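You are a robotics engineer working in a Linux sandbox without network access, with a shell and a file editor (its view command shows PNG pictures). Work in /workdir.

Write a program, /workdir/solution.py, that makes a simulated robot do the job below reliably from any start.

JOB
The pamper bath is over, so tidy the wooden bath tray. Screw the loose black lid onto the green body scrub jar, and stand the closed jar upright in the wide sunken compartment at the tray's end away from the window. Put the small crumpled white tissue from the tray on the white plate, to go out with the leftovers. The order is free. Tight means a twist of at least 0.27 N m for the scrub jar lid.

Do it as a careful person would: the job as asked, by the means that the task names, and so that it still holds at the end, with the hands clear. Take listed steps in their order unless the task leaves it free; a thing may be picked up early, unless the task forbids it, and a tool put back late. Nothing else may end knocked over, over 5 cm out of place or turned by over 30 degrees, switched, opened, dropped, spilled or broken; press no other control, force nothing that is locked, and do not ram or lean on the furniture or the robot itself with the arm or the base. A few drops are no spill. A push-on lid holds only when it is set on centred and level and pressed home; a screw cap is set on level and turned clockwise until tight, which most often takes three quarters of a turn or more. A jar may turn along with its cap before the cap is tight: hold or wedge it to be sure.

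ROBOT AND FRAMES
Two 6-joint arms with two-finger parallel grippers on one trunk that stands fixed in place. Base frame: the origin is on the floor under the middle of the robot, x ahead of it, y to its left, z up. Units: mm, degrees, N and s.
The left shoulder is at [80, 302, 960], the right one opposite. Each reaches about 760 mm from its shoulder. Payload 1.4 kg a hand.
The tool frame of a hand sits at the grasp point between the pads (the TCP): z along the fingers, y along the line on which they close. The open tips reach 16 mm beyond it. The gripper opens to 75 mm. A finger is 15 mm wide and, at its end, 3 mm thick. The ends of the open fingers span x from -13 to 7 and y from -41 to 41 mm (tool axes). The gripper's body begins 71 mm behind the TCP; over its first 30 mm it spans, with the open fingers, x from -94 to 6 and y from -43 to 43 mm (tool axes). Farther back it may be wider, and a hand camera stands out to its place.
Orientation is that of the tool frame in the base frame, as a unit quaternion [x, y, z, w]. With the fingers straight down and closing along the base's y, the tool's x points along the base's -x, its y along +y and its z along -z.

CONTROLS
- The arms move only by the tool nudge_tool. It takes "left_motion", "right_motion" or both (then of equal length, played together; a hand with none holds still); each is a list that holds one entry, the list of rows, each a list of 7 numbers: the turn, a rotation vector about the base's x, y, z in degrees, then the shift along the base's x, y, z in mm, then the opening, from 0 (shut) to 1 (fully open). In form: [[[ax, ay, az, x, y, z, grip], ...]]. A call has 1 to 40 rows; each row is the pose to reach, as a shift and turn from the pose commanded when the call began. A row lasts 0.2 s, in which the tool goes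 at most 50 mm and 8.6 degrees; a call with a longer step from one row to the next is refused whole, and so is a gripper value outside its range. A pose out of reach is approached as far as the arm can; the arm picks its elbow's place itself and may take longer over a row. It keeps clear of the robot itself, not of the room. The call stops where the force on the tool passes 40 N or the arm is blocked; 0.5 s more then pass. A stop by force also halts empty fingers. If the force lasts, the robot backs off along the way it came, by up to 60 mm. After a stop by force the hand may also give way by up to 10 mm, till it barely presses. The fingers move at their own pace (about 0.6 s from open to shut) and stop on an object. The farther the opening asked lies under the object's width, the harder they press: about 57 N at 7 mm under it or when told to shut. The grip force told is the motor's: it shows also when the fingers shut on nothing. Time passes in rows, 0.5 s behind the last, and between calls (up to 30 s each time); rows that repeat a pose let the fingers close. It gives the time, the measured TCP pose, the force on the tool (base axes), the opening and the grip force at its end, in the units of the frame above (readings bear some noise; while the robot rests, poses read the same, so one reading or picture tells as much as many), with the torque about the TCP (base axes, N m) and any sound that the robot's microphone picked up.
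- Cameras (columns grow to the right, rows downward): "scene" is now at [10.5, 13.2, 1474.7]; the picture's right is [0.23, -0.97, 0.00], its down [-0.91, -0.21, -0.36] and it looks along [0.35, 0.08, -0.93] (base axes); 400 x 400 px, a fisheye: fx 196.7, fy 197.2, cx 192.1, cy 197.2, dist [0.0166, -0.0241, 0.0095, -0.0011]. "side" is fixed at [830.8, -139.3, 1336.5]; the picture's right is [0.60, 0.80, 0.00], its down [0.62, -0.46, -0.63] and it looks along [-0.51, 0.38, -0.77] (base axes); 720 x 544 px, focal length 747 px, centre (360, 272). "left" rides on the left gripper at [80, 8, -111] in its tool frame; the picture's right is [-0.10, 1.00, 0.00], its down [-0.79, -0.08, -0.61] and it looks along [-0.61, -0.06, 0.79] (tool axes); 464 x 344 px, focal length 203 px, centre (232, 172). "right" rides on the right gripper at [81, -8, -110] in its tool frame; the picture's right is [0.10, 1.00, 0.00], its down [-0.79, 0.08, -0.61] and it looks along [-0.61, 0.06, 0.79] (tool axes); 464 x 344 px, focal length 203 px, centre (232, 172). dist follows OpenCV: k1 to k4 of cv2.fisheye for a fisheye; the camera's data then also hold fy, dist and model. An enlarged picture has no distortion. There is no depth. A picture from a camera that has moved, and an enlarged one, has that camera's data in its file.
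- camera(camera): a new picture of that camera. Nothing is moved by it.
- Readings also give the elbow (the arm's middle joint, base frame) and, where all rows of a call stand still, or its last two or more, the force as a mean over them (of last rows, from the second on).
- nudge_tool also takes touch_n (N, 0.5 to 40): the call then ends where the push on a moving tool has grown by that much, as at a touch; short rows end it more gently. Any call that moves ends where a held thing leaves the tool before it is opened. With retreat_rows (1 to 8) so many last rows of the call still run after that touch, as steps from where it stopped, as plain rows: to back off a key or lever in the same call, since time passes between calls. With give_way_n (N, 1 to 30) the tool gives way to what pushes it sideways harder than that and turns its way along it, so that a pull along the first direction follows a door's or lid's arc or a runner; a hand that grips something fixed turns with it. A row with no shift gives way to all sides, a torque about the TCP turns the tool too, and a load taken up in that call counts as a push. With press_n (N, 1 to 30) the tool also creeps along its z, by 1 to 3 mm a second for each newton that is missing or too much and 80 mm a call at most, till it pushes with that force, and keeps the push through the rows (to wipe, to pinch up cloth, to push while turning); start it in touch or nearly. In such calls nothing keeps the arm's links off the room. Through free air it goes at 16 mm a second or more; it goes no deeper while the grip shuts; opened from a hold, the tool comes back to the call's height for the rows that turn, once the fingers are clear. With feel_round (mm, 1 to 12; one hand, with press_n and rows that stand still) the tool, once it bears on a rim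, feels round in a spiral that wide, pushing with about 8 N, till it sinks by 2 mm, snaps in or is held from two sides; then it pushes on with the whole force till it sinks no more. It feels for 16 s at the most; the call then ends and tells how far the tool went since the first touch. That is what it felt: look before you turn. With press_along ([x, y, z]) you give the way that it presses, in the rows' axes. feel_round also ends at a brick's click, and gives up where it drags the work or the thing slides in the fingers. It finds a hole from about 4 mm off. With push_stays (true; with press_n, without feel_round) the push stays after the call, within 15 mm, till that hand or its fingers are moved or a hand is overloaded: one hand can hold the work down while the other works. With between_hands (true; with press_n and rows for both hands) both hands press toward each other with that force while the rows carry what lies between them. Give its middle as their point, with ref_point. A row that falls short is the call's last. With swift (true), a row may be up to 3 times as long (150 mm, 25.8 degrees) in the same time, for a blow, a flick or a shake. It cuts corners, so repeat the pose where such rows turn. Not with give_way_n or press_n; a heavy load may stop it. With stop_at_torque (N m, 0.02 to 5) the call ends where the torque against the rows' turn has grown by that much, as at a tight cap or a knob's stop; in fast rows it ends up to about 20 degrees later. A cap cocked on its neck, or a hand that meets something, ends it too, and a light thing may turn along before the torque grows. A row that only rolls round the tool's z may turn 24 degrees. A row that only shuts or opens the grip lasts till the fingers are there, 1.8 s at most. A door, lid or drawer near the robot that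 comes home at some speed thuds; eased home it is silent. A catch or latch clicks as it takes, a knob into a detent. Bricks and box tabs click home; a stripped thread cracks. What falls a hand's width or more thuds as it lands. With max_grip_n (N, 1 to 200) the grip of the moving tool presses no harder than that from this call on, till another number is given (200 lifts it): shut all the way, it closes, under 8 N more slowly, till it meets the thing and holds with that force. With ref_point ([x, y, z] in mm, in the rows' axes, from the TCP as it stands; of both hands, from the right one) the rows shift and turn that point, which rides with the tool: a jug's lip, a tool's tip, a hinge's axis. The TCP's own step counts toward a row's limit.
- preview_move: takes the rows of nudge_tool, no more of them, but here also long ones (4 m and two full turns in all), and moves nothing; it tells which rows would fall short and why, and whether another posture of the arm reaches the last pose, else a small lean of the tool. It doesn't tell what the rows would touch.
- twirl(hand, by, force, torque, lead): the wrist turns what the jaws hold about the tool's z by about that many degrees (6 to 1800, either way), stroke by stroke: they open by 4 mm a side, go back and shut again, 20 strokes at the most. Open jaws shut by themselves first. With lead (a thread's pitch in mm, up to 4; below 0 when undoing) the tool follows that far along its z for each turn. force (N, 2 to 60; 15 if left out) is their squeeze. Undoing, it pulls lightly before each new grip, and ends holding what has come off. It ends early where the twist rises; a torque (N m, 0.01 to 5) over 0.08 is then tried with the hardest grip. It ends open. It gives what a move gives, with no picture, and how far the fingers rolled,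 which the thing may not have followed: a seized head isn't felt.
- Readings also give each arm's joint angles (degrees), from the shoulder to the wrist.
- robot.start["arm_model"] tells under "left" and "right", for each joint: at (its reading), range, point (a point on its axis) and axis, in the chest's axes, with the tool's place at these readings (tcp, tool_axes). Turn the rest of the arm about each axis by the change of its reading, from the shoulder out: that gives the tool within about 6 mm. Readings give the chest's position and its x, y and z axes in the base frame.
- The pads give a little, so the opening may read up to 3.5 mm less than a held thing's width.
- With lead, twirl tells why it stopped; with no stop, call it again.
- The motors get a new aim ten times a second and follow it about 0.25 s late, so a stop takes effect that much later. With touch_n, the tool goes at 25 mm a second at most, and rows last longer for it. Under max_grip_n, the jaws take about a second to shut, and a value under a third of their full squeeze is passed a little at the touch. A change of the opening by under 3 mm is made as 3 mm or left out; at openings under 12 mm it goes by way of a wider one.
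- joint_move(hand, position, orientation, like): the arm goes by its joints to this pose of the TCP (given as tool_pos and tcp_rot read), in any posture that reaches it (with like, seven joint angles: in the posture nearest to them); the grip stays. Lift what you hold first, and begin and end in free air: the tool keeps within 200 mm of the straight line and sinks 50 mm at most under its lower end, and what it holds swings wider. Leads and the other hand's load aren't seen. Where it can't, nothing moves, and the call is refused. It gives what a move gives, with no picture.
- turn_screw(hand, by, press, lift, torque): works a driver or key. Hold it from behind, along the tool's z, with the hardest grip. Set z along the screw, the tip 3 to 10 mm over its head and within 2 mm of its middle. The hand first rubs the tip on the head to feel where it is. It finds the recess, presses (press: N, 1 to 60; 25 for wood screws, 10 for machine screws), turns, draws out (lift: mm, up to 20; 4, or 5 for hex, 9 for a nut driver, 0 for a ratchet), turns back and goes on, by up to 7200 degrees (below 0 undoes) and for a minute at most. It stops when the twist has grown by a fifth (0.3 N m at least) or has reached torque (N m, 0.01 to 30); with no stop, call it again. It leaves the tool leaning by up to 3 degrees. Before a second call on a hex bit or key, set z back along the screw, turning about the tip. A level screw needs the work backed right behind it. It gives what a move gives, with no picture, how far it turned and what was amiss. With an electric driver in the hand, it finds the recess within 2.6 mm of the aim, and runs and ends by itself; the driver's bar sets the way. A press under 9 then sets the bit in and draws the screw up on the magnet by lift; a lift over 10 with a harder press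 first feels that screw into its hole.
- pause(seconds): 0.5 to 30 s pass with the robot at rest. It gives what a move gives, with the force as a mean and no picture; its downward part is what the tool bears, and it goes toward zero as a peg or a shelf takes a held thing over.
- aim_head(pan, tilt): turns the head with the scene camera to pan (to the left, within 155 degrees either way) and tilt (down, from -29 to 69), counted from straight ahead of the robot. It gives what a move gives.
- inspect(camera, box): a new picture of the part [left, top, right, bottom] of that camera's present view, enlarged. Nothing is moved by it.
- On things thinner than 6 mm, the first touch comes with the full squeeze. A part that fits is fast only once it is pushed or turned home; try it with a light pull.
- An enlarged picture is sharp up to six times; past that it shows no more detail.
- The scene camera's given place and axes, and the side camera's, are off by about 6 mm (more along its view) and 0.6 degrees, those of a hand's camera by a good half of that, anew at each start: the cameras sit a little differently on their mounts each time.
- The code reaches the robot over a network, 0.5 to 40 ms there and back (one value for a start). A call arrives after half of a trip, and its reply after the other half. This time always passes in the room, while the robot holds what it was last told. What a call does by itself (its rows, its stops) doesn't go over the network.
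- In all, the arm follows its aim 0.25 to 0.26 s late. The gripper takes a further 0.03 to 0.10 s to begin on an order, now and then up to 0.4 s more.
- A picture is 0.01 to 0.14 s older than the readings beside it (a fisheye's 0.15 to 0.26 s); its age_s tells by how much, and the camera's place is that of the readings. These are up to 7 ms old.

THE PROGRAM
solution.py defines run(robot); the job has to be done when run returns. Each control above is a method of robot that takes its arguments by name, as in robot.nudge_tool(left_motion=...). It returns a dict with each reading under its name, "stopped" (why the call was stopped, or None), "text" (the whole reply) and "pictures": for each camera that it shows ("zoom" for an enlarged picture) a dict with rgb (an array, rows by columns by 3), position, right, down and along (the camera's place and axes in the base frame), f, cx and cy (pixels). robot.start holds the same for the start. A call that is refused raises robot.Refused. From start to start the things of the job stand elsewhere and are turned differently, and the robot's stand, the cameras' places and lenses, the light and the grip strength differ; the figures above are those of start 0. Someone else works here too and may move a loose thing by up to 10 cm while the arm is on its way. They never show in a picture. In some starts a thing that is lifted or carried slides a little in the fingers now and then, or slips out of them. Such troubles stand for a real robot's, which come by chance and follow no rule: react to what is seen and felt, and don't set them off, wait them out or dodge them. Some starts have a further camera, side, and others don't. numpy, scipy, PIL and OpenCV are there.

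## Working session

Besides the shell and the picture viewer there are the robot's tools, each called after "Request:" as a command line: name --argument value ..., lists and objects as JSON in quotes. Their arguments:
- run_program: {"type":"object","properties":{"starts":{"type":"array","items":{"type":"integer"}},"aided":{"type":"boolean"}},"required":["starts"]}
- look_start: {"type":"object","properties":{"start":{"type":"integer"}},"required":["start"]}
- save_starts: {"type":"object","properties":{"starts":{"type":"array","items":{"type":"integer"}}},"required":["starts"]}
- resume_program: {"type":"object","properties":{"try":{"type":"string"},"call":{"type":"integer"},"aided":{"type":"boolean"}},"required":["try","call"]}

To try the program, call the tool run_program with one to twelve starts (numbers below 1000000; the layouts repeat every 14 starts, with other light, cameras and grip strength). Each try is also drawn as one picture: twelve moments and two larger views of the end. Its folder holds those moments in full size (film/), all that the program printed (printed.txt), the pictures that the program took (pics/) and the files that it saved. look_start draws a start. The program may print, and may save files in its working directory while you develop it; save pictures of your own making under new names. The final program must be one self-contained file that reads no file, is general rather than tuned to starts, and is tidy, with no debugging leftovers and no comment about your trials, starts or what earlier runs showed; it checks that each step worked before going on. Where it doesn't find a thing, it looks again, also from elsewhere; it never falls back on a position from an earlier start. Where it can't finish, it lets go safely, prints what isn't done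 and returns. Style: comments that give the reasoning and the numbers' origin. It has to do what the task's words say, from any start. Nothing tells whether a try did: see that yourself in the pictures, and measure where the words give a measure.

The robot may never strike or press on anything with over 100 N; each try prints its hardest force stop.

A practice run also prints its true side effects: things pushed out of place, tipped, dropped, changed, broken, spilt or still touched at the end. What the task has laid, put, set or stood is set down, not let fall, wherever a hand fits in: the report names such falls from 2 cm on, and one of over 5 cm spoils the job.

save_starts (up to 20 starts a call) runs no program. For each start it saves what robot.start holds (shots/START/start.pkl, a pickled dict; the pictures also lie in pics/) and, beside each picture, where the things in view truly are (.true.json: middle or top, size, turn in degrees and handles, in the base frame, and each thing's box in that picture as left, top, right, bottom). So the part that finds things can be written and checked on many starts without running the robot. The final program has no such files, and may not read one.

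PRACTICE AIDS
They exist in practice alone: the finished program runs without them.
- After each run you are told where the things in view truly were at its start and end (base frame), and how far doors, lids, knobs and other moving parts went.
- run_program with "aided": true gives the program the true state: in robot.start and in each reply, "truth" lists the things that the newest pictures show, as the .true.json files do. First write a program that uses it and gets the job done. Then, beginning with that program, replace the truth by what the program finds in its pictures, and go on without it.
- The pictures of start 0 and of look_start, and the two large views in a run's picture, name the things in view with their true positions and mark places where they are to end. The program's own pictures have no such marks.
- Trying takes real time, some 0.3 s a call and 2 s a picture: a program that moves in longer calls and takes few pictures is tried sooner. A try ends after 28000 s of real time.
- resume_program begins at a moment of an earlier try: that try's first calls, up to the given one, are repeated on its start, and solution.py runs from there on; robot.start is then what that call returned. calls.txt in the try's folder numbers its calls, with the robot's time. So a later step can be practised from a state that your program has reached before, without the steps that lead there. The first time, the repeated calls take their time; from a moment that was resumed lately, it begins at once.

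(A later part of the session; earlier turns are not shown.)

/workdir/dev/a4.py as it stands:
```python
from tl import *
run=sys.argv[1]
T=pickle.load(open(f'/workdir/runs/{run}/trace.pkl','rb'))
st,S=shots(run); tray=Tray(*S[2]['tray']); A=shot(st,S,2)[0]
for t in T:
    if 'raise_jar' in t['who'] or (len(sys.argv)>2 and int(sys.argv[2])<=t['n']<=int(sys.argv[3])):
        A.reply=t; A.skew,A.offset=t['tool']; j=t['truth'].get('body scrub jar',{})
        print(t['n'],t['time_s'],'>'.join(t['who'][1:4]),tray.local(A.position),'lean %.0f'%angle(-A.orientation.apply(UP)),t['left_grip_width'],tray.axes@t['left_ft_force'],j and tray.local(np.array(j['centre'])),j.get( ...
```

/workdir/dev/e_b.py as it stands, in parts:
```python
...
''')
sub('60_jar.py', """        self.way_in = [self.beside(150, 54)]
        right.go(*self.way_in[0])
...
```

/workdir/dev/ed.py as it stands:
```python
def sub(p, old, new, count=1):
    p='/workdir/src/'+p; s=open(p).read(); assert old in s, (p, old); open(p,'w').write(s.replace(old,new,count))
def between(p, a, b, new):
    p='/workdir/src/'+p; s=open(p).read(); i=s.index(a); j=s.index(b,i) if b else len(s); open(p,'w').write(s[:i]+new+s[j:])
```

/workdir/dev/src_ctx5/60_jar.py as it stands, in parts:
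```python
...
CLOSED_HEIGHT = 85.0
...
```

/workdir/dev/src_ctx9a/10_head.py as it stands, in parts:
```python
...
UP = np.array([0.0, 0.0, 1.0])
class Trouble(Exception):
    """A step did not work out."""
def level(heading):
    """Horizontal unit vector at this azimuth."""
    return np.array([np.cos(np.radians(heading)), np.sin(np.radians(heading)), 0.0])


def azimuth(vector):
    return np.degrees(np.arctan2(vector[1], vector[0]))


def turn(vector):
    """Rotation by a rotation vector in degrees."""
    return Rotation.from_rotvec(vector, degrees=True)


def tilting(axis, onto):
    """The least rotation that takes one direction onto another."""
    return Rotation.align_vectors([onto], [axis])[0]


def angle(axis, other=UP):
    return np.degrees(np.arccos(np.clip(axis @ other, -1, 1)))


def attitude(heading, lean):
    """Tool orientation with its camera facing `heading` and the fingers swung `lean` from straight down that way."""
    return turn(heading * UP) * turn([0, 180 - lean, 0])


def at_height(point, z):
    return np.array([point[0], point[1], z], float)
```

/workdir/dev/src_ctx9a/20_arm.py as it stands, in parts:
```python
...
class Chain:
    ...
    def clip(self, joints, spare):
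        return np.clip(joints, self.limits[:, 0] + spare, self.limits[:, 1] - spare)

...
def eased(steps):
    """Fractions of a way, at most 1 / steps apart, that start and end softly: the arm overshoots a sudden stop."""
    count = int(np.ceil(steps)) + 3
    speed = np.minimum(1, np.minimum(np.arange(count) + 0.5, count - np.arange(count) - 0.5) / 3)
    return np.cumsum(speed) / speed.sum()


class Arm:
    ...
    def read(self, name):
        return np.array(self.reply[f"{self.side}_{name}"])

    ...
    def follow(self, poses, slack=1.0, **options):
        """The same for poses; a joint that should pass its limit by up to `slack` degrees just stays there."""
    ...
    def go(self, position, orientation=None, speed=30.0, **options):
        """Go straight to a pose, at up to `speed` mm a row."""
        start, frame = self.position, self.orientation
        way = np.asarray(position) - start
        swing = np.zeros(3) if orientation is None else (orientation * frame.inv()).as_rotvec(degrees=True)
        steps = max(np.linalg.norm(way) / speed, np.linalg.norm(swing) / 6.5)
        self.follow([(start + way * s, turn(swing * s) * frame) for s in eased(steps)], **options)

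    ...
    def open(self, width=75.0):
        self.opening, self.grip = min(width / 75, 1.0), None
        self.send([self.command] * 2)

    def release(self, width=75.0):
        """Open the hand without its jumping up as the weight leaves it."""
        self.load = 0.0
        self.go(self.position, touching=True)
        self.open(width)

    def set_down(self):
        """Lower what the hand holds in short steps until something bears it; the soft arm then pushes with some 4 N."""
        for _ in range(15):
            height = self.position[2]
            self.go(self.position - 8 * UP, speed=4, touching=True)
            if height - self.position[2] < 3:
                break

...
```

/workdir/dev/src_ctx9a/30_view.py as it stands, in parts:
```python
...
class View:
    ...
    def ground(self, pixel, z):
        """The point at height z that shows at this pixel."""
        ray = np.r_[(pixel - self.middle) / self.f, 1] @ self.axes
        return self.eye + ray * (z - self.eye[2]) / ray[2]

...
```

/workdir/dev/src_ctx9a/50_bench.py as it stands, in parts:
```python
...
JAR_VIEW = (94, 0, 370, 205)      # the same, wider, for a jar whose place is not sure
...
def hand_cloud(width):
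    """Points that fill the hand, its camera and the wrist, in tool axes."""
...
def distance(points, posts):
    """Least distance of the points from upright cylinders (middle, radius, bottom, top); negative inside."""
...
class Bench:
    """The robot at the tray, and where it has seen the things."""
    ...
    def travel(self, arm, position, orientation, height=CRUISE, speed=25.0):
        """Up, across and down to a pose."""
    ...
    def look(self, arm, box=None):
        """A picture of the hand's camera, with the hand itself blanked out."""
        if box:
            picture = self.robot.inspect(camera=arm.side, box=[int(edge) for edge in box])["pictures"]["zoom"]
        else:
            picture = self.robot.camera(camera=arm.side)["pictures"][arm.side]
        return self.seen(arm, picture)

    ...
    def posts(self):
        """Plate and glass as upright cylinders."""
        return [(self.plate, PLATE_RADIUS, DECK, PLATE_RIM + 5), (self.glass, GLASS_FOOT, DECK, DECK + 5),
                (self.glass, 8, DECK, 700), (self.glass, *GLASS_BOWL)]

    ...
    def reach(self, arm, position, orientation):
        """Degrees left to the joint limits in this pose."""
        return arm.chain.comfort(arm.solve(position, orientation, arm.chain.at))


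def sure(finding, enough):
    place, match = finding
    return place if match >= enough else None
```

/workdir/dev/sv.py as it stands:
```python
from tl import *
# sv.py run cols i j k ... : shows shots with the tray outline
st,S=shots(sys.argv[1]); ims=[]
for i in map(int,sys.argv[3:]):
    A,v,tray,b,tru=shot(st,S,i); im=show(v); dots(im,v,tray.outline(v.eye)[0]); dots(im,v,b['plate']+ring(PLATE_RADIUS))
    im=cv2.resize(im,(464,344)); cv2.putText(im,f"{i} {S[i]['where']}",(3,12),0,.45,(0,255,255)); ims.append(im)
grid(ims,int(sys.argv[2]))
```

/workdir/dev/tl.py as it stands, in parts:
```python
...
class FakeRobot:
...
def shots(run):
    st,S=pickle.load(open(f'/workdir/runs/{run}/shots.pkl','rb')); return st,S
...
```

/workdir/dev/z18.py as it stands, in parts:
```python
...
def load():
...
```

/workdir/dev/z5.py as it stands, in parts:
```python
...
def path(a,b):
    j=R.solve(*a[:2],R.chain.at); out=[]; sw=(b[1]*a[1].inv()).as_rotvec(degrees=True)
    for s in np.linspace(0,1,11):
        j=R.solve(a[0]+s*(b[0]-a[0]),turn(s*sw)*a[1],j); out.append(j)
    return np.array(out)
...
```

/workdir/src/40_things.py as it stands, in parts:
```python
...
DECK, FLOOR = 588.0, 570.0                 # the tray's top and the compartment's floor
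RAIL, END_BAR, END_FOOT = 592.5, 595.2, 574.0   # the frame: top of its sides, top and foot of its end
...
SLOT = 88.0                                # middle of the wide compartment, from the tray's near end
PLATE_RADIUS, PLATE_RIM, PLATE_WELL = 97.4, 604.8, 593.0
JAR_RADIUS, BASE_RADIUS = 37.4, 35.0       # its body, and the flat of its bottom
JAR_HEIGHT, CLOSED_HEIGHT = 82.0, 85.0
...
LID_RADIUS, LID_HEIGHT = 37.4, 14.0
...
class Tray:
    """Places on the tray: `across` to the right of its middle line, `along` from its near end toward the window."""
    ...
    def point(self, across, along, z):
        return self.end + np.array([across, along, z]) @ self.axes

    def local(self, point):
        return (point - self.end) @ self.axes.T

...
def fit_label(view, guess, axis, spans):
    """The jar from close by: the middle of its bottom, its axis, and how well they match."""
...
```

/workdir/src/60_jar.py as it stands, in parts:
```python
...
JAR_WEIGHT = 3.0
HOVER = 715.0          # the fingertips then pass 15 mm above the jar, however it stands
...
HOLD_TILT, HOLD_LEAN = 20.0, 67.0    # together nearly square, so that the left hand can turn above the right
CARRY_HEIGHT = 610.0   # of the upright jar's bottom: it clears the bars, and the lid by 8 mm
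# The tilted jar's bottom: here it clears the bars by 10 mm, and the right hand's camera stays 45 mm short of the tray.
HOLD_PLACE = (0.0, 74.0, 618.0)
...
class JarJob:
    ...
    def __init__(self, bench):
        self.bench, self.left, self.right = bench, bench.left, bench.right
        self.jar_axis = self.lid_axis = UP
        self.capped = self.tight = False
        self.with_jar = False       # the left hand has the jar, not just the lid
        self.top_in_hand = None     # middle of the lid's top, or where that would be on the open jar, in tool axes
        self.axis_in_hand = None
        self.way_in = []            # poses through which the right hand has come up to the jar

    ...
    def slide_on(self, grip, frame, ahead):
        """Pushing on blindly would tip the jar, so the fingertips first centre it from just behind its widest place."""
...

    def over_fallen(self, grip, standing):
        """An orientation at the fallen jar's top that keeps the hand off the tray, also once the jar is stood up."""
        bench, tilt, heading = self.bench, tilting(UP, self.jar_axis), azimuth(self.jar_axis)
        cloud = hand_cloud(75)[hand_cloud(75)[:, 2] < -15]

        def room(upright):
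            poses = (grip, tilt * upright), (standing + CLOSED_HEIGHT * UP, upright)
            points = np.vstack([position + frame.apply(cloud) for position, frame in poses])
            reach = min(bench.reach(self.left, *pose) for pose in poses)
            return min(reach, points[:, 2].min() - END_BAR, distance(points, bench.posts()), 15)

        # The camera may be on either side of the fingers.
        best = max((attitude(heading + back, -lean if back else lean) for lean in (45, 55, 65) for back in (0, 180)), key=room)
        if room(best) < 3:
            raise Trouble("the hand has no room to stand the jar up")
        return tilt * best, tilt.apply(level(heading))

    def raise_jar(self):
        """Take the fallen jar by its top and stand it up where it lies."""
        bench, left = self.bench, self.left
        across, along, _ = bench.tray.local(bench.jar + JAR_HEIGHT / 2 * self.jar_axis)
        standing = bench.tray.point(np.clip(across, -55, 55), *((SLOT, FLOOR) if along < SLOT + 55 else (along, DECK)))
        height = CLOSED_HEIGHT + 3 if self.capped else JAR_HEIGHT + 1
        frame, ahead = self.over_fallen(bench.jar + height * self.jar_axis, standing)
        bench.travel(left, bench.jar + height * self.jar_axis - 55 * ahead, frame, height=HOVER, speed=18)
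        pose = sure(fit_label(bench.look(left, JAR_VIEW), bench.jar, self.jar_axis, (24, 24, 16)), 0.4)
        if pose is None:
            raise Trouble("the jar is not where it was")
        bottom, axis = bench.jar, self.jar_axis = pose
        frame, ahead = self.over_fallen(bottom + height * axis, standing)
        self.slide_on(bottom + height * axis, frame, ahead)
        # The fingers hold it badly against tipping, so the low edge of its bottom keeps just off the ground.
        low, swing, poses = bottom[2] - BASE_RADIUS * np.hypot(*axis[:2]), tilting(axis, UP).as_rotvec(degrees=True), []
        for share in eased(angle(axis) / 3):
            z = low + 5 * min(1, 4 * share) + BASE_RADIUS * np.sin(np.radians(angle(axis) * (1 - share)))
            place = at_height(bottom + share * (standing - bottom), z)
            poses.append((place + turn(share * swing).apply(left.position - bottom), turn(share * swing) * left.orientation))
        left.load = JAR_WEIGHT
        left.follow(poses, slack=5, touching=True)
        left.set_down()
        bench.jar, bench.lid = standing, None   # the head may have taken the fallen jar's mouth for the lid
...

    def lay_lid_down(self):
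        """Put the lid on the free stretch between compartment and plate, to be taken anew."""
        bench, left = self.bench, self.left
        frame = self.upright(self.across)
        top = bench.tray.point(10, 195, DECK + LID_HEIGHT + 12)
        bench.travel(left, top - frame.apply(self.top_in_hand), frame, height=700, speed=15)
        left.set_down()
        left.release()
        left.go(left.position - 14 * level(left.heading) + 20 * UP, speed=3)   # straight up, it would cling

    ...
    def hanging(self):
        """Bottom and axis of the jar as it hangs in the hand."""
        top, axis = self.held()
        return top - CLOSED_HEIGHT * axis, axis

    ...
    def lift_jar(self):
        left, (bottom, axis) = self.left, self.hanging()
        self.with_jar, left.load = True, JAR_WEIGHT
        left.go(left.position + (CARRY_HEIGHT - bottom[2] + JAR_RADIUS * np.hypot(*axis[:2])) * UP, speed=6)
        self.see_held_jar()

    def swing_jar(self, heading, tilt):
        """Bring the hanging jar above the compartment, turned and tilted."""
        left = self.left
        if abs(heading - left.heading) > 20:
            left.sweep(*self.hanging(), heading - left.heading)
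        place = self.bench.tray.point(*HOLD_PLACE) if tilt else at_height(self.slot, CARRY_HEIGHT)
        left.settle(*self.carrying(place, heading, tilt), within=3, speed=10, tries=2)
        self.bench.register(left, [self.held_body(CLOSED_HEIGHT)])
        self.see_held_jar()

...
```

```bash
cd /workdir/dev; cat > a8.py <<'E'
from tl import *
st,S=shots('052_start38'); B=Bench(FakeRobot(st))
cloud=hand_cloud(75)[hand_cloud(75)[:,2]<-15]
for k in (0,2):
  B.tray=Tray(np.array([589.8+35.36*k,320.8-35.36*k,0])-402.8*level(45),45); B.plate=B.tray.point(22,357,PLATE_RIM); B.glass=B.tray.point(-16,521,590)
  for across in (-60,20):
    for H in range(0,360,30):
        tilt=turn(73*level(H+90)); ax=tilt.apply(UP); grip=B.tray.point(across,88,615)+42*ax; top=B.tray.point(across,88,655); out=[]
        for back,lean in ((0,65),(0,55),(0,45),(0,35),(180,-55),(180,-45),(180,-35),(180,-25),(180,-15)):
            up=attitude(H+back,lean); poses=(grip,tilt*up),(top,up)
            pts=np.vstack([p+f.apply(cloud) for p,f in poses])
            r=[B.reach(B.left,*p) for p in poses]; z=pts[:,2].min()-END_BAR; d=distance(pts,B.posts())
            out.append(f"{min(r[0],r[1],z,d,99):4.0f}{'gtzp'[np.argmin([*r,z,d])]}")
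        print(k,across,H,' '.join(out))
E
python3 a8.py
```

```text
0 -60 0  -10t    9t   16g -infg  -36g  -40g  -43g  -47g -infg
0 -60 30    3z   28z   29z   22z  -10g  -16g  -22g  -29g  -37g
0 -60 60  -19t   -5t    5t   14t   19g   13g    5g   -4g  -15g
0 -60 90  -41t  -33t  -25t  -17t    6t   23t   37t   19z   -7z
0 -60 120  -53t  -49t  -45t  -42t -inft    1t   20t   12g   -7z
0 -60 150  -64g  -64g -infg -infg -inft -inft   12g  -13g  -35g
0 -60 180  -52t  -48t  -44t  -40t -inft    2t   21t   16g   -7z
0 -60 210  -40t  -31t  -23t  -15t    8t   24t   38t   19z   -7z
0 -60 240  -16t   -3t    8t   16t   17g   11g    3g   -6g  -17g
0 -60 270    3z   28z   29z   21g  -12g  -18g  -24g  -31g  -38g
0 -60 300  -13t    6t   15g -infg  -38g  -41g  -45g  -48g -infg
0 -60 330  -34t  -13t    4g -infg -inft -inft -inft  -63t -infg
0 20 0    3z -infg -infg -infg  -33g  -37g  -40g -infg -infg
0 20 30    3z   24g    3g -infg   -6g  -11g  -17g  -25g -infg
0 20 60  -16t   -4t    6t   13t   16t   19g   13g    4p  -10p
0 20 90 -inft  -33t  -25t  -18t -inft -inft    1t   19z   -7z
0 20 120 -inft -inft  -46t  -43t -inft -inft -inft   -5t   -7z
0 20 150 -inft -inft -infg  -68g -inft -inft -inft -inft  -10g
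0 20 180 -inft -inft  -41t  -37t -inft -inft -inft    3t   -7z
0 20 210 -inft  -27t  -18t  -11t -inft -inft   14t   19z   -7z
0 20 240   -5t    7t   16t   22z   16g   11g    4g   -4g  -14g
0 20 270    3z   15g -infg -infg  -13g  -18g  -24g -infg -infg
0 20 300    2t -infg -infg -infg  -40g  -43g -infg -infg -infg
0 20 330  -10t -infg -infg -infg -inft  -66t -infg -infg -infg
2 -60 0    3z -infg -infg -infg  -32g  -36g -infg -infg -infg
2 -60 30    3z   13g -infg -infg   -5g  -10g  -16g -infg -infg
2 -60 60  -16t   -3t    6t   13t    3t   20g   15g    7g   -7z
2 -60 90 -inft -inft  -25t  -18t -inft -inft -inft   11t   -7z
2 -60 120 -inft -inft -inft  -43t -inft -inft -inft -inft   -7z
2 -60 150 -inft -inft -inft -infg -inft -inft -inft -inft   -7z
2 -60 180 -inft -inft -inft  -36t -inft -inft -inft -inft   -7z
2 -60 210 -inft  -26t  -17t  -10t -inft -inft   -0t   19z   -7z
2 -60 240   -2t    9t   17t   14g   16g   11g    4g   -3g  -13g
2 -60 270    3z   -1g -infg -infg  -13g  -18g  -24g -infg -infg
2 -60 300   -0g -infg -infg -infg  -40g  -43g -infg -infg -infg
2 -60 330  -13g -infg -infg -infg -inft -219t -infg -infg -infg
2 20 0 -infg -infg -infg -infg -infg -infg -infg -infg -infg
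2 20 30 -infg -infg -infg -infg   -2g -infg -infg -infg -infg
2 20 60 -inft -inft   -5t -infg -inft -inft -inft   -6t -infg
2 20 90 -inft -inft -inft -inft -inft -inft -inft -inft -inft
2 20 120 -inft -inft -inft -inft -inft -inft -inft -inft -inft
2 20 150 -inft -inft -inft -inft -inft -inft -inft -inft -inft
2 20 180 -inft -inft -inft -inft -inft -inft -inft -inft -inft
2 20 210 -inft -inft -inft -inft -inft -inft -inft -inft -inft
2 20 240   -5t -infg -infg -infg -inft   -4t -infg -infg -infg
2 20 270 -infg -infg -infg -infg -infg -infg -infg -infg -infg
2 20 300 -infg -infg -infg -infg -infg -infg -infg -infg -infg
2 20 330 -infg -infg -infg -infg -infg -infg -infg -infg -infg
```

```bash
cd /workdir/dev; PYTHONPATH=. python3 - <<'E'
from ed import sub, between
s=open('../src/60_jar.py').read()
a=s.index('    def over_fallen'); b=s.index('    def lay_lid_down')
s=s[:a]+'''    def over_fallen(self, grip, standing):
        """The hand's orientation and way onto the fallen jar's top, and how far to spin it while standing it up."""
        bench, tilt, heading = self.bench, tilting(UP, self.jar_axis), azimuth(self.jar_axis)
        cloud = hand_cloud(75)[hand_cloud(75)[:, 2] < -15]

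        def room(upright, spin):
            poses = (grip, tilt * upright), (standing + CLOSED_HEIGHT * UP, turn(spin * UP) * upright)
            points = np.vstack([position + frame.apply(cloud) for position, frame in poses])
            reach = min(bench.reach(self.left, *pose) for pose in poses)
            return min(reach, points[:, 2].min() - END_BAR, distance(points, bench.posts()), 12)

        # The camera may be on either side of the fingers.
        frames = [attitude(heading, lean) for lean in (45, 55, 65)] + [attitude(heading + 180, -lean) for lean in (25, 45)]
        upright, spin = max(((frame, spin) for spin in (0, 45, -45, 90, -90) for frame in frames), key=lambda way: room(*way))
        if room(upright, spin) < 3:
            raise Trouble("the hand has no room to stand the jar up")
        return tilt * upright, tilt.apply(level(heading)), spin

    def raise_jar(self):
        """Take the fallen jar by its top and stand it up where it lies."""
        bench, left = self.bench, self.left
        across, along, _ = bench.tray.local(bench.jar + JAR_HEIGHT / 2 * self.jar_axis)
        standing = bench.tray.point(np.clip(across, -55, 55), *((SLOT, FLOOR) if along < SLOT + 55 else (along, DECK)))
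        height = CLOSED_HEIGHT + 3 if self.capped else JAR_HEIGHT + 3
        frame, ahead, _ = self.over_fallen(bench.jar + height * self.jar_axis, standing)
        bench.travel(left, bench.jar + height * self.jar_axis - 55 * ahead, frame, height=HOVER, speed=18)
        pose = sure(fit_label(bench.look(left, JAR_VIEW), bench.jar, self.jar_axis, (24, 24, 16)), 0.4)
        if pose is None:
            raise Trouble("the jar is not where it was")
        bottom, axis = bench.jar, self.jar_axis = pose
        frame, ahead, spin = self.over_fallen(bottom + height * axis, standing)
        self.slide_on(bottom + height * axis, frame, ahead)
        # The fingers hold it badly against tipping, so the low edge of its bottom keeps just off the ground.
        low, swing, poses = bottom[2] - BASE_RADIUS * np.hypot(*axis[:2]), tilting(axis, UP).as_rotvec(degrees=True), []
        for share in eased((angle(axis) + abs(spin)) / 3):
            z = low + 5 * min(1, 4 * share) + BASE_RADIUS * np.sin(np.radians(angle(axis) * (1 - share)))
            place, rotation = at_height(bottom + share * (standing - bottom), z), turn(share * swing) * turn(share * spin * axis)
            poses.append((place + rotation.apply(left.position - bottom), rotation * left.orientation))
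        left.load = JAR_WEIGHT
        left.follow(poses, slack=5, touching=True)
        left.set_down()
        bench.jar, bench.lid = standing, None   # the head may have taken the fallen jar's mouth for the lid
        left.release()
        left.go(left.position + 30 * UP, speed=3)

'''+s[b:]
open('../src/60_jar.py','w').write(s)
sub('60_jar.py', '''CARRY_HEIGHT = 610.0   # of the upright jar's bottom: it clears the bars, and the lid by 8 mm
''', '''# Heights of the carried jar's bottom. Just over the bars, it would not fall out from between the fingers and topple
# if it slipped; it only goes higher to pass the lid.
OVER_BARS, OVER_LID = 601.0, 612.0
''')
sub('60_jar.py', '''        left, (bottom, axis) = self.left, self.hanging()
        self.with_jar, left.load = True, JAR_WEIGHT
        left.go(left.position + (CARRY_HEIGHT - bottom[2] + JAR_RADIUS * np.hypot(*axis[:2])) * UP, speed=6)
''', '''        left, (bottom, axis), lid = self.left, self.hanging(), self.bench.lid
        way = np.linspace(bottom, self.slot, 8)[1:]
        blocked = not self.capped and (lid is None or distance(way, [(lid, LID_RADIUS, FLOOR, OVER_LID)]) < JAR_RADIUS + 3)
        self.with_jar, left.load, self.carry_height = True, JAR_WEIGHT, OVER_LID if blocked else OVER_BARS
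        left.go(left.position + (self.carry_height - bottom[2] + JAR_RADIUS * np.hypot(*axis[:2])) * UP, speed=5)
''')
sub('60_jar.py', 'at_height(self.slot, CARRY_HEIGHT)', 'at_height(self.slot, self.carry_height)')
sub('60_jar.py', '''        self.way_in = []            # poses''', '''        self.carry_height = OVER_LID
        self.way_in = []            # poses''')
E
cd ..; ./build r4
```

```text
1740 solution.py
```

Request:
resume_program --try "049_start33" --call 70 --aided true

```text
start 33: the program ran to its end; ended at 449 s after 119 calls; force stops 0; side effects: scrub jar tipped; picture: runs/057_start33/film.png
truly, at the start (base frame, mm): body scrub jar middle [466.0, 151.0, 629.0], turned 169.0 degrees; bath tray's end compartment top [438.0, 28.0, 570.0], turned -45.0 degrees; crumpled tissue middle [665.0, 365.0, 604.0], turned -15.0 degrees; snack plate middle [643.0, 202.0, 598.0], turned -45.0 degrees; scrub jar lid middle [552.0, 71.0, 595.0], turned -45.0 degrees; crumpled wrapper middle [631.0, 328.0, 599.0], turned -35.0 degrees; orange slice middle [722.0, 334.0, 733.0], turned -52.0 degrees; wine glass middle [733.0, 345.0, 697.0], turned -45.0 degrees; lime slice middle [733.0, 346.0, 721.0], turned -50.0 degrees; orange slice middle [743.0, 355.0, 722.0], turned -44.0 degrees; chocolate bar middle [691.0, 235.0, 604.0], turned -56.0 degrees; cheese slice middle [677.0, 165.0, 606.0], turned -33.0 degrees; cheese slice middle [675.0, 165.0, 602.0], turned -38.0 degrees; bath tray middle [660.0, 250.0, 580.0], turned -45.0 degrees
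truly, at the end (base frame, mm): body scrub jar middle [381.0, 73.0, 616.0], turned 138.0 degrees; bath tray's end compartment top [438.0, 28.0, 570.0], turned -45.0 degrees; crumpled tissue middle [627.0, 209.0, 609.0], turned -19.0 degrees; snack plate middle [644.0, 202.0, 598.0], turned -45.0 degrees; scrub jar lid middle [347.0, 66.0, 628.0], turned 103.0 degrees
truly, parts that move: wire book rest turns from 0 (shut) to 35 (open) degrees: -0 at the start, -0 to -0 on the way, -0 at the end
```

```bash
cd /workdir; grep -vE "find_(plate|lid|tissue)" runs/057_start33/printed.txt | head -40 | cut -c1-200; cd dev; python3 a4.py 057_start33 | head -20; python3 sv.py 057_start33 3 2 3 6
```

```text
  [0] c9 overlook L [  9.9 190.9 771.5] h-45 w75.0 | jar [-72.4  79.9 616. ] t71 lid [-91.5  50.9 628. ] t71
     corr [-1.2  0.8  0.1] [ 6.1 -7.1  3. ] m0.94
  [1] c11 see_jar L [-73.5 102.3 717.7] h-45 w75.0 | jar [-72.4  79.9 616. ] t71 lid [-91.5  50.9 628. ] t71
     corr [ 0.4 -0.3  0.1] [-5.6 -0.8  1. ] m0.90
  [2] c12 see_jar L [-76.9  97.8 718.7] h-45 w75.0 | jar [-72.4  79.9 616. ] t71 lid [-91.5  50.9 628. ] t71
     find_jar [-58.4 114.9 611. ] [-29.  -45.3] 0.61
  [3] c15 raise_jar L [-94.3  61.3 694. ] h13 w75.0 | jar [-72.4  79.9 616. ] t71 lid [-91.5  50.9 628. ] t71
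     fit_label [-51.4 133.1 622.1] [-30.2 -46.5] 0.05
Trouble: the jar is not where it was.
  [4] c26 overlook L [ 39.5 130.7 782.4] h-41 w75.0 | jar [-72.4  79.9 616. ] t71 lid [-91.5  50.9 628. ] t71
     corr [-4.  -3.3  0.5] [ 7.6 -9.9  8.6] m0.70
  [5] c28 see_jar L [ 16.3  64.  726.6] h-44 w75.0 | jar [-72.4  79.9 616. ] t71 lid [-91.5  50.9 628. ] t71
     corr [1.5 0.8 0.9] [-19.6 -20.1   5.5] m1.00
  [6] c29 see_jar L [ 16.4  35.9 732.2] h-43 w75.0 | jar [-72.4  79.9 616. ] t71 lid [-91.5  50.9 628. ] t71
     find_jar [ 16.7  80.5 597.8] [ -0.3 -56.3] 0.32
  [7] c31 see_jar L [-56.5  73.6 717.3] h-43 w75.0 | jar [-72.4  79.9 616. ] t71 lid [-91.5  50.9 628. ] t71
     corr [ 0.6  0.9 -0.1] [  5.4 -15.5 -13.8] m0.77
  [8] c32 see_jar L [-41.8  66.3 703.4] h-43 w75.0 | jar [-72.4  79.9 616. ] t71 lid [-91.5  50.9 628. ] t71
     find_jar [-61.1 111.8 604.9] [-28.1 -46.5] 0.75
  [9] c35 raise_jar L [-91.8  51.4 686.2] h14 w75.0 | jar [-72.4  79.9 616. ] t71 lid [-91.5  50.9 628. ] t71
     fit_label [-76.6 132.2 625.1] [-25.2 -48. ] 0.14
Trouble: the jar is not where it was.
  [10] c42 overlook L [ 18.5 194.4 759.8] h-44 w75.0 | jar [-72.4  79.9 616. ] t71 lid [-91.5  50.9 628. ] t71
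     corr [-1.4  0.7  0.1] [ 5.4 -5.8  3. ] m0.93
  [11] c44 see_jar L [-61.3 105.  712.3] h-45 w75.0 | jar [-72.4  79.9 616. ] t71 lid [-91.5  50.9 628. ] t71
     corr [ 0.6 -0.2  0.2] [-5.4 -0.9  0.7] m0.91
  [12] c45 see_jar L [-64.4 100.5 713. ] h-44 w75.0 | jar [-72.4  79.9 616. ] t71 lid [-91.5  50.9 628. ] t71
     find_jar [-58.2 114.9 610.7] [-29.  -45.3] 0.61
  [13] c48 raise_jar L [-91.8  60.8 691.9] h13 w75.0 | jar [-72.4  79.9 616. ] t71 lid [-91.5  50.9 628. ] t71
     fit_label [-72.5 113.8 625.9] [-28.7 -45.5] 0.05
Trouble: the jar is not where it was.
  [14] c55 overlook L [ 16.3 194.5 763.2] h-44 w75.0 | jar [-72.4  79.9 616. ] t71 lid [-91.5  50.9 628. ] t71
     corr [-1.3  0.8  0.1] [ 5.8 -6.9  2.5] m0.94
  [15] c57 see_jar L [ -5.   89.7 711.2] h-45 w75.0 | jar [-72.4  79.9 616. ] t71 lid [-91.5  50.9 628. ] t71
     corr [ 0.8 -0.4  0.3] [-5.4 -1.6 -0.3] m0.95
  [16] c58 see_jar L [ -7.6  84.7 710.9] h-44 w75.0 | jar [-72.4  79.9 616. ] t71 lid [-91.5  50.9 628. ] t71
     find_jar [-58.3 115.2 611.9] [-27.9 -46. ] 0.76
  [17] c61 raise_jar L [-94.1  59.2 690.4] h14 w75.0 | jar [-72.4  79.9 616. ] t71 lid [-91.5  50.9 628. ] t71
     fit_label [-79.  110.5 633.6] [-27.9 -46. ] 0.00
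Trouble: the jar is not where it was.
13 174.6 raise_jar>travel>go [-96.   60.9 718.3] lean 46 75.0 [-1.9  1.5  2.4] [-84.9  89.6 616. ] 71
14 176.5 raise_jar>travel>go [-94.3  61.3 694. ] lean 46 75.0 [-2.3  0.1  1.3] [-84.9  89.6 616. ] 71
33 236.8 raise_jar>travel>go [-68.9  22.5 716.5] lean 51 75.0 [-1.   0.   2.1] [-84.9  89.6 616. ] 71
34 238.9 raise_jar>travel>go [-64.9  25.2 686.2] lean 49 75.0 [-1.3 -0.6  2.1] [-84.9  89.6 616. ] 71
46 281.2 raise_jar>travel>go [-92.3  63.8 714.7] lean 50 75.0 [-2.5  1.4  2.8] [-84.9  89.6 616. ] 71
47 283.2 raise_jar>travel>go [-92.4  61.1 691.9] lean 48 75.0 [-0.6 -0.1  2.2] [-84.9  89.6 616. ] 71
59 322.4 raise_jar>travel>go [-90.2  60.3 717.5] lean 49 75.0 [ 1.3 -0.1 -0.7] [-84.9  89.6 616. ] 71
60 324.3 raise_jar>travel>go [-94.2  59.2 690.4] lean 47 75.0 [-2.3 -0.6  2.6] [-84.9  89.6 616. ] 71
81 379.4 raise_jar>travel>go [-97.2  69.8 711.4] lean 45 75.0 [-1.6  1.7  1.6] [-84.9  89.6 616. ] 71
82 381.4 raise_jar>travel>go [-96.4  64.6 690.9] lean 45 75.0 [-1.3  1.7  2.9] [-84.9  89.6 616. ] 71
```

View /workdir/v.png

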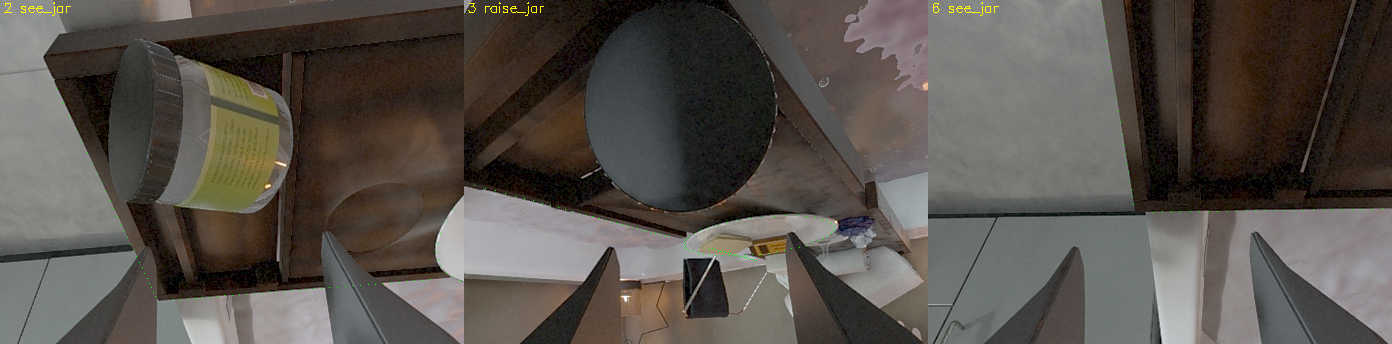

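```bash
cd /workdir; grep -n -B1 -A6 -m1 "Trouble" runs/057_start33/printed.txt | cut -c1-160; sed -n 70,100p runs/057_start33/calls.txt | tr '\n' ';'; ls runs/057_start33/pics | head -30; cd dev; python3 - <<'E'
from tl import *
st,S=shots('057_start33')
for i in (0,4,10,14): print(S[i]['tray'],S[i]['bench']['plate'])
T=pickle.load(open('/workdir/runs/057_start33/trace.pkl','rb'))
for t in T:
    if 14<=t['n']<=26: print(t['n'],t['name'],'>'.join(t['who'][:4]),t['left_tool_pos'],t['left_joint angles'],t['kw'])
E
```

```text
10-     fit_label [-51.4 133.1 622.1] [-30.2 -46.5] 0.05
11:Trouble: the jar is not where it was.
12-     find_plate [ 24.6 361.4 604.8] 0.65
13-     find_plate [ 18.3 355.5 604.8] 0.87
14-     find_lid [-30.8 120.8 602. ] 0.43
15-     find_tissue [-108.5  507.9  604. ] 0.59
16-  [4] c26 overlook L [ 39.5 130.7 782.4] h-41 w75.0 | jar [-72.4  79.9 616. ] t71 lid [-91.5  50.9 628. ] t71
17-     corr [-4.  -3.3  0.5] [ 7.6 -9.9  8.6] m0.70
70 133.8 s nudge_tool;71 135.1 s nudge_tool;72 135.2 s camera;73 135.2 s camera;74 135.2 s inspect;75 137.6 s nudge_tool;76 137.6 s inspect;77 137.7 s inspect;78 142.0 s nudge_tool;79 143.0 s aim_head;80 143.0 s inspect;81 149.7 s nudge_tool;82 149.7 s camera;83 153.1 s nudge_tool;84 153.1 s camera;85 153.2 s inspect;86 174.6 s nudge_tool;87 176.5 s nudge_tool;88 176.5 s inspect;89 180.0 s nudge_tool;90 182.0 s nudge_tool;91 183.1 s nudge_tool;92 183.9 s nudge_tool;93 184.9 s aim_head;94 184.9 s inspect;95 186.6 s aim_head;96 186.6 s inspect;97 188.6 s nudge_tool;98 192.2 s nudge_tool;99 192.2 s camera;100 195.4 s nudge_tool;092_left.json
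092_left.png
093_right.json
093_right.png
094_zoom.json
094_zoom.png
097_zoom.json
097_zoom.png
098_zoom.json
098_zoom.png
101_zoom.json
101_zoom.png
104_left.json
104_left.png
106_left.json
106_left.png
107_zoom.json
107_zoom.png
111_zoom.json
111_zoom.png
118_zoom.json
118_zoom.png
120_zoom.json
120_zoom.png
123_left.json
123_left.png
126_left.json
126_left.png
127_zoom.json
127_zoom.png
(array([378. , -50.5,   0. ]), np.float64(45.152265915312896)) [647.7 190.8 604.8]
(array([379.1, -87.9,   0. ]), np.float64(45.43480563512946)) [642.6 188.4 604.8]
(array([377.9, -49.8,   0. ]), np.float64(45.19126649575207)) [647.2 192.  604.8]
(array([377.9, -50.4,   0. ]), np.float64(45.132650310752815)) [647.7 191.  604.8]
14 nudge_tool work>raise_jar>travel>go [353.6, 66.6, 691.5] [51.0, 46.2, 0.0, 127.9, -19.1, 130.5, 53.9] {}
16 nudge_tool recover>back_off>go>follow [312.6, 56.0, 734.5] [58.1, 35.2, 0.0, 131.6, -6.1, 133.3, 63.0] {}
17 nudge_tool survey>park>glide>track [312.6, 56.0, 734.5] [58.1, 35.2, 0.0, 131.6, -6.1, 133.3, 63.0] {}
18 nudge_tool survey>park>go>follow [312.0, 55.8, 754.5] [58.2, 30.9, 0.0, 131.7, -1.8, 133.3, 63.1] {}
19 nudge_tool survey>park>glide>track [312.1, 55.9, 754.6] [58.2, 30.9, 0.0, 131.7, -1.8, 133.3, 63.1] {}
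20 aim_head survey>head_view [312.1, 55.8, 754.6] [58.2, 30.9, 0.0, 131.7, -1.8, 133.3, 63.1] {'pan': 22, 'tilt': 59}
22 aim_head survey>head_view [312.1, 55.7, 754.7] [58.2, 30.9, 0.0, 131.7, -1.8, 133.3, 63.1] {'pan': 0, 'tilt': 59}
24 nudge_tool work>overlook>travel>go [302.5, -34.5, 748.3] [69.4, 42.8, 0.0, 115.8, 2.5, 143.8, 71.1] {}
25 nudge_tool work>overlook>travel>go [499.0, -22.5, 782.4] [32.6, 63.1, 0.0, 54.5, 41.6, 76.7, -4.2] {}
```

```bash
cd /workdir/dev; python3 - <<'E'
from tl import *
T=pickle.load(open('/workdir/runs/057_start33/trace.pkl','rb'))
for t in T:
    if t['n'] in (17,18,19,24): print(t['n'],t['time_s'],t['right_tool_pos'],t['left_elbow'],t['text'].split('head pan')[-1][:400])
import os
for d in sorted(glob.glob('/workdir/runs/05*_start*')+glob.glob('/workdir/runs/04[59]*_start*')):
    if not os.path.exists(d+'/trace.pkl'): continue
    for t in pickle.load(open(d+'/trace.pkl','rb')):
        x=t['text'].split('head pan')[-1].split('\n')[1:]
        x=[l for l in x if l.strip() and 'left the tool' not in l and not l.startswith('picture')]
        if x: print(d[-11:],t['n'],'>'.join(t['who'][-5:]),x[0][:140])
E
```

```text
17 182.0 [331.9, -300.9, 852.3] [151.0, 154.1, 1176.1] , tilt: [22.1, 59.1]
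18 183.1 [331.8, -300.9, 852.3] [142.1, 167.9, 1185.9] , tilt: [22.1, 59.1]
19 183.9 [331.8, -300.9, 852.3] [142.0, 168.0, 1187.1] , tilt: [22.1, 59.1]
24 188.6 [331.7, -301.1, 852.3] [130.0, 113.0, 1154.0] , tilt: [0.1, 59.1]
```

```bash
cd /workdir/dev; python3 - <<'E'
from tl import *
T=pickle.load(open('/workdir/runs/057_start33/trace.pkl','rb'))
for t in T:
    if t['n'] in (17,19): print(t['who'],t['text'],{k:v for k,v in t.items() if k in('stopped',)},'\n')
for t in T:
    if 'park' in t['who']: print(t['n'],t['time_s'],t['who'][-5:],t['left_tool_pos'],t['right_tool_pos'])
E
ls /workdir/runs/057_start33/; ls -a /workdir/runs | tail -5
```

```text
['survey', 'park', 'glide', 'track', 'send'] time_s: 182.0
left_tool_pos: [312.6, 56.0, 734.5]
left_tcp_rot: [-0.101, 0.913, 0.043, 0.393]
left_ft_force: [1.6, -0.9, -2.9]
left_ft_torque: [-0.05, 0.04, -0.03]
left_grip_width: 75.0
left_grip_force: 0.0
left_joint angles: [58.1, 35.2, 0.0, 131.6, -6.1, 133.3, 63.0]
left_elbow: [151.0, 154.1, 1176.1]
right_tool_pos: [331.9, -300.9, 852.3]
right_tcp_rot: [-0.175, 0.984, -0.002, 0.005]
right_ft_force: [4.3, 1.1, -0.4]
right_ft_torque: [0.05, 0.03, 0.04]
right_grip_width: 75.0
right_grip_force: 0.1
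right_joint angles: [2.7, 15.3, 0.0, 117.2, 46.8, 90.2, -17.5]
right_elbow: [150.3, -296.2, 1215.0]
right joints allow a turn about the tool's z of: [140.0, -100.0]
chest position: [0.1, 0.1, 960.0]
chest axes: [[1.0, 0.0, 0.0], [0.0, 1.0, 0.0], [0.0, 0.0, 1.0]]
head pan, tilt: [22.1, 59.1] {'stopped': None} 

['survey', 'park', 'glide', 'track', 'send'] time_s: 183.9
left_tool_pos: [312.1, 55.9, 754.6]
left_tcp_rot: [-0.1, 0.913, 0.042, 0.393]
left_ft_force: [0.7, 1.3, -2.2]
left_ft_torque: [-0.06, -0.02, -0.03]
left_grip_width: 75.0
left_grip_force: 0.0
left_joint angles: [58.2, 30.9, 0.0, 131.7, -1.8, 133.3, 63.1]
left_elbow: [142.0, 168.0, 1187.1]
left hand out of reach, approached as far as the arm can: row 1 (row 1: the arm would meet the robot's body; short by 8.0 mm and 2.0 degrees)
right_tool_pos: [331.8, -300.9, 852.3]
right_tcp_rot: [-0.175, 0.984, -0.002, 0.005]
right_ft_force: [2.2, 1.3, -0.9]
right_ft_torque: [-0.02, 0.0, 0.04]
right_grip_width: 75.0
right_grip_force: 0.0
right_joint angles: [2.7, 15.4, 0.0, 117.2, 46.8, 90.1, -17.5]
right_elbow: [150.3, -296.2, 1215.0]
left joints allow a turn about the tool's z of: [0.0, -50.0]
chest position: [0.1, 0.1, 960.0]
chest axes: [[1.0, 0.0, 0.0], [0.0, 1.0, 0.0], [0.0, 0.0, 1.0]]
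head pan, tilt: [22.1, 59.1] {'stopped': None} 

5 142.0 ['survey', 'park', 'glide', 'track', 'send'] [262.9, 520.1, 886.5] [359.3, -301.1, 850.3]
17 182.0 ['survey', 'park', 'glide', 'track', 'send'] [312.6, 56.0, 734.5] [331.9, -300.9, 852.3]
18 183.1 ['park', 'go', 'follow', 'track', 'send'] [312.0, 55.8, 754.5] [331.8, -300.9, 852.3]
19 183.9 ['survey', 'park', 'glide', 'track', 'send'] [312.1, 55.9, 754.6] [331.8, -300.9, 852.3]
37 244.0 ['park', 'go', 'follow', 'track', 'send'] [314.8, 43.5, 757.7] [331.2, -301.3, 852.6]
38 248.1 ['survey', 'park', 'glide', 'track', 'send'] [244.4, 483.9, 881.2] [331.2, -301.3, 852.6]
50 288.4 ['park', 'go', 'follow', 'track', 'send'] [317.5, 51.2, 760.7] [331.3, -301.7, 852.9]
51 292.3 ['survey', 'park', 'glide', 'track', 'send'] [242.1, 488.1, 880.8] [331.4, -301.7, 852.9]
63 329.3 ['park', 'go', 'follow', 'track', 'send'] [312.2, 53.6, 757.0] [331.5, -301.7, 853.0]
64 330.1 ['survey', 'park', 'glide', 'track', 'send'] [312.3, 53.8, 757.0] [331.5, -301.8, 853.0]
72 338.7 ['park', 'go', 'follow', 'track', 'send'] [338.8, -73.2, 748.6] [331.4, -301.9, 853.0]
73 345.1 ['survey', 'park', 'glide', 'track', 'send'] [297.0, 516.8, 874.7] [331.4, -301.9, 853.0]
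85 386.2 ['park', 'go', 'follow', 'track', 'send'] [316.1, 62.6, 752.5] [331.5, -301.9, 853.1]
86 390.2 ['survey', 'park', 'glide', 'track', 'send'] [269.6, 506.3, 873.8] [331.6, -301.9, 853.1]
116 449.0 ['park', 'glide', 'track', 'send'] [260.5, 522.9, 875.6] [331.7, -302.0, 853.2]
calls.txt
film
film.png
pics
printed.txt
shots.pkl
solution.py
trace.pkl
053_start38
054_start38
055_start38
056_start33
057_start33
```

```bash
cd /workdir/dev; python3 - <<'E'
from tl import *
import os,re,collections
C=collections.Counter()
for d in sorted(glob.glob('/workdir/runs/05*_start*')+glob.glob('/workdir/runs/04[2459]*_start*')):
    if not os.path.exists(d+'/trace.pkl'): continue
    for t in pickle.load(open(d+'/trace.pkl','rb')):
        for l in t['text'].split('\n'):
            k=re.sub(r'[-\d.]+','#',l.split(':')[0])[:70]; C[k]+=1
            if 'reach' in l or 'short' in l: print(d[-11:],t['n'],'>'.join(t['who'][-6:-2]),l[:170])
print(C)
E
```

```text
042_start14 137 survey>park>go left hand out of reach, approached as far as the arm can: row 5 (row 5: the arm would meet the robot's body; short by 12.0 mm and 2.0 degrees)
042_start18 140 work>close_jar>take_lid_on_jar>go left hand out of reach, approached as far as the arm can: row 11 (row 11: the arm would meet the robot's body; short by 3.0 mm and 1.0 degrees)
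042_start18 141 close_jar>take_lid_on_jar>settle>go left hand out of reach, approached as far as the arm can: row 7 (row 7: the arm would meet the robot's body; short by 6.0 mm and 2.0 degrees)
042_start18 156 work>see_jar>travel>go left hand out of reach, approached as far as the arm can: row 1 (row 1: the arm can't take that pose from this posture; short by 7.0 mm and 1.0 degrees)
042_start18 159 survey>park>go left hand out of reach, approached as far as the arm can: row 1 (row 1: the arm can't take that pose from this posture; short by 27.0 mm and 3.0 degrees)
042_start23 87 work>close_jar>hold_jar>go right hand out of reach, approached as far as the arm can: row 14 (row 14: the arm would meet the robot's body; short by 7.0 mm and 2.0 degrees)
042_start23 90 recover>put_aside>let_go_of_jar>go right hand out of reach, approached as far as the arm can: row 3 (row 3: the arm would meet the robot's body; short by 4.0 mm and 1.0 degrees)
042_start23 141 work>close_jar>hold_jar>go right hand out of reach, approached as far as the arm can: row 14 (row 14: the arm would meet the robot's body; short by 8.0 mm and 2.0 degrees)
042_start23 149 recover>put_aside>let_go_of_jar>go right hand out of reach, approached as far as the arm can: row 5 (row 5: the arm would meet the robot's body; short by 11.0 mm and 0.0 degrees)
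042_start23 164 recover>back_off>go left hand out of reach, approached as far as the arm can: row 7 (row 7: the arm would meet the robot's body; short by 4.0 mm and 0.0 degrees)
042_start23 167 survey>park>go left hand out of reach, approached as far as the arm can: row 1 (row 1: the arm would meet the robot's body; short by 6.0 mm and 1.0 degrees)
042_start23 168 survey>park>go left hand out of reach, approached as far as the arm can: row 3 (row 3: the arm would meet the robot's body; short by 26.0 mm and 4.0 degrees)
045_start15 97 close_jar>let_go_of_jar>go>follow right hand out of reach, approached as far as the arm can: row 3 (row 3: the arm would meet the robot's body; short by 5.0 mm and 0.0 degrees)
045_start27 93 close_jar>let_go_of_jar>go>follow right hand out of reach, approached as far as the arm can: row 5 (row 5: the arm would meet the robot's body; short by 4.0 mm and 0.0 degrees)
045_start27 94 close_jar>let_go_of_jar>go>follow right hand out of reach, approached as far as the arm can: row 3 (row 3: the arm would meet the robot's body; short by 9.0 mm and 1.0 degrees)
049_start29 144 close_jar>let_go_of_jar>go>follow right hand out of reach, approached as far as the arm can: row 6 (row 6: the arm would meet the robot's body; short by 6.0 mm and 1.0 degrees)
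049_start29 145 close_jar>let_go_of_jar>go>follow right hand out of reach, approached as far as the arm can: row 3 (row 3: the arm would meet the robot's body; short by 4.0 mm and 0.0 degrees)
052_start41 117 close_jar>let_go_of_jar>go>follow right hand out of reach, approached as far as the arm can: row 3 (row 3: the arm would meet the robot's body; short by 8.0 mm and 0.0 degrees)
052_start43 99 close_jar>let_go_of_jar>go>follow right hand out of reach, approached as far as the arm can: row 4 (row 4: the arm would meet the robot's body; short by 4.0 mm and 0.0 degrees)
052_start43 100 close_jar>let_go_of_jar>go>follow right hand out of reach, approached as far as the arm can: row 4 (row 4: the arm would meet the robot's body; short by 8.0 mm and 0.0 degrees)
057_start33 18 survey>park>go>follow left hand out of reach, approached as far as the arm can: row 3 (row 3: the arm would meet the robot's body; short by 5.0 mm and 0.0 degrees)
057_start33 19 survey>park>glide left hand out of reach, approached as far as the arm can: row 1 (row 1: the arm would meet the robot's body; short by 8.0 mm and 2.0 degrees)
057_start33 24 overlook>travel>go>follow left hand out of reach, approached as far as the arm can: row 4 (row 4: the arm would meet the robot's body; short by 24.0 mm and 3.0 degrees)
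057_start33 37 survey>park>go>follow left hand out of reach, approached as far as the arm can: row 4 (row 4: the arm would meet the robot's body; short by 8.0 mm and 0.0 degrees)
057_start33 50 survey>park>go>follow left hand out of reach, approached as far as the arm can: row 4 (row 4: the arm would meet the robot's body; short by 4.0 mm and 0.0 degrees)
057_start33 63 survey>park>go>follow left hand out of reach, approached as far as the arm can: row 4 (row 4: the arm would meet the robot's body; short by 9.0 mm and 0.0 degrees)
057_start33 64 survey>park>glide left hand out of reach, approached as far as the arm can: row 1 (row 1: the arm would meet the robot's body; short by 7.0 mm and 1.0 degrees)
057_start33 69 overlook>travel>go>follow left hand out of reach, approached as far as the arm can: row 4 (row 4: the arm would meet the robot's body; short by 31.0 mm and 5.0 degrees)
057_start33 71 recover>back_off>go>follow left hand out of reach, approached as far as the arm can: row 1 (row 1: the arm would meet the robot's body; short by 23.0 mm and 6.0 degrees)
057_start33 85 survey>park>go>follow left hand out of reach, approached as far as the arm can: row 3 (row 3: the arm would meet the robot's body; short by 4.0 mm and 0.0 degrees)
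Counter({'time_s': 4751, 'left_tool_pos': 4751, 'left_tcp_rot': 4751, 'left_ft_force': 4751, 'left_ft_torque': 4751, 'left_grip_width': 4751, 'left_grip_force': 4751, 'left_joint angles': 4751, 'left_elbow': 4751, 'right_tool_pos': 4751, 'right_tcp_rot': 4751, 'right_ft_force': 4751, 'right_ft_torque': 4751, 'right_grip_width': 4751, 'right_grip_force': 4751, 'right_joint angles': 4751, 'right_elbow': 4751, 'chest position': 4751, 'chest axes': 4751, 'head pan, tilt': 4751, "left joints allow a turn about the tool's z of": 4063, "right joints allow a turn about the tool's z of": 542, 'left_mean force': 494, 'right_mean force': 494, 'stops so far': 77, 'the right forearm leant on something, up to # N': 42, 'left hand out of reach, approached as far as the arm can': 18, 'right hand out of reach, approached as far as the arm can': 12, 'stopped in row # (left hand)': 5, 'stopped in row # (right hand)': 3, 'heard': 1})
```

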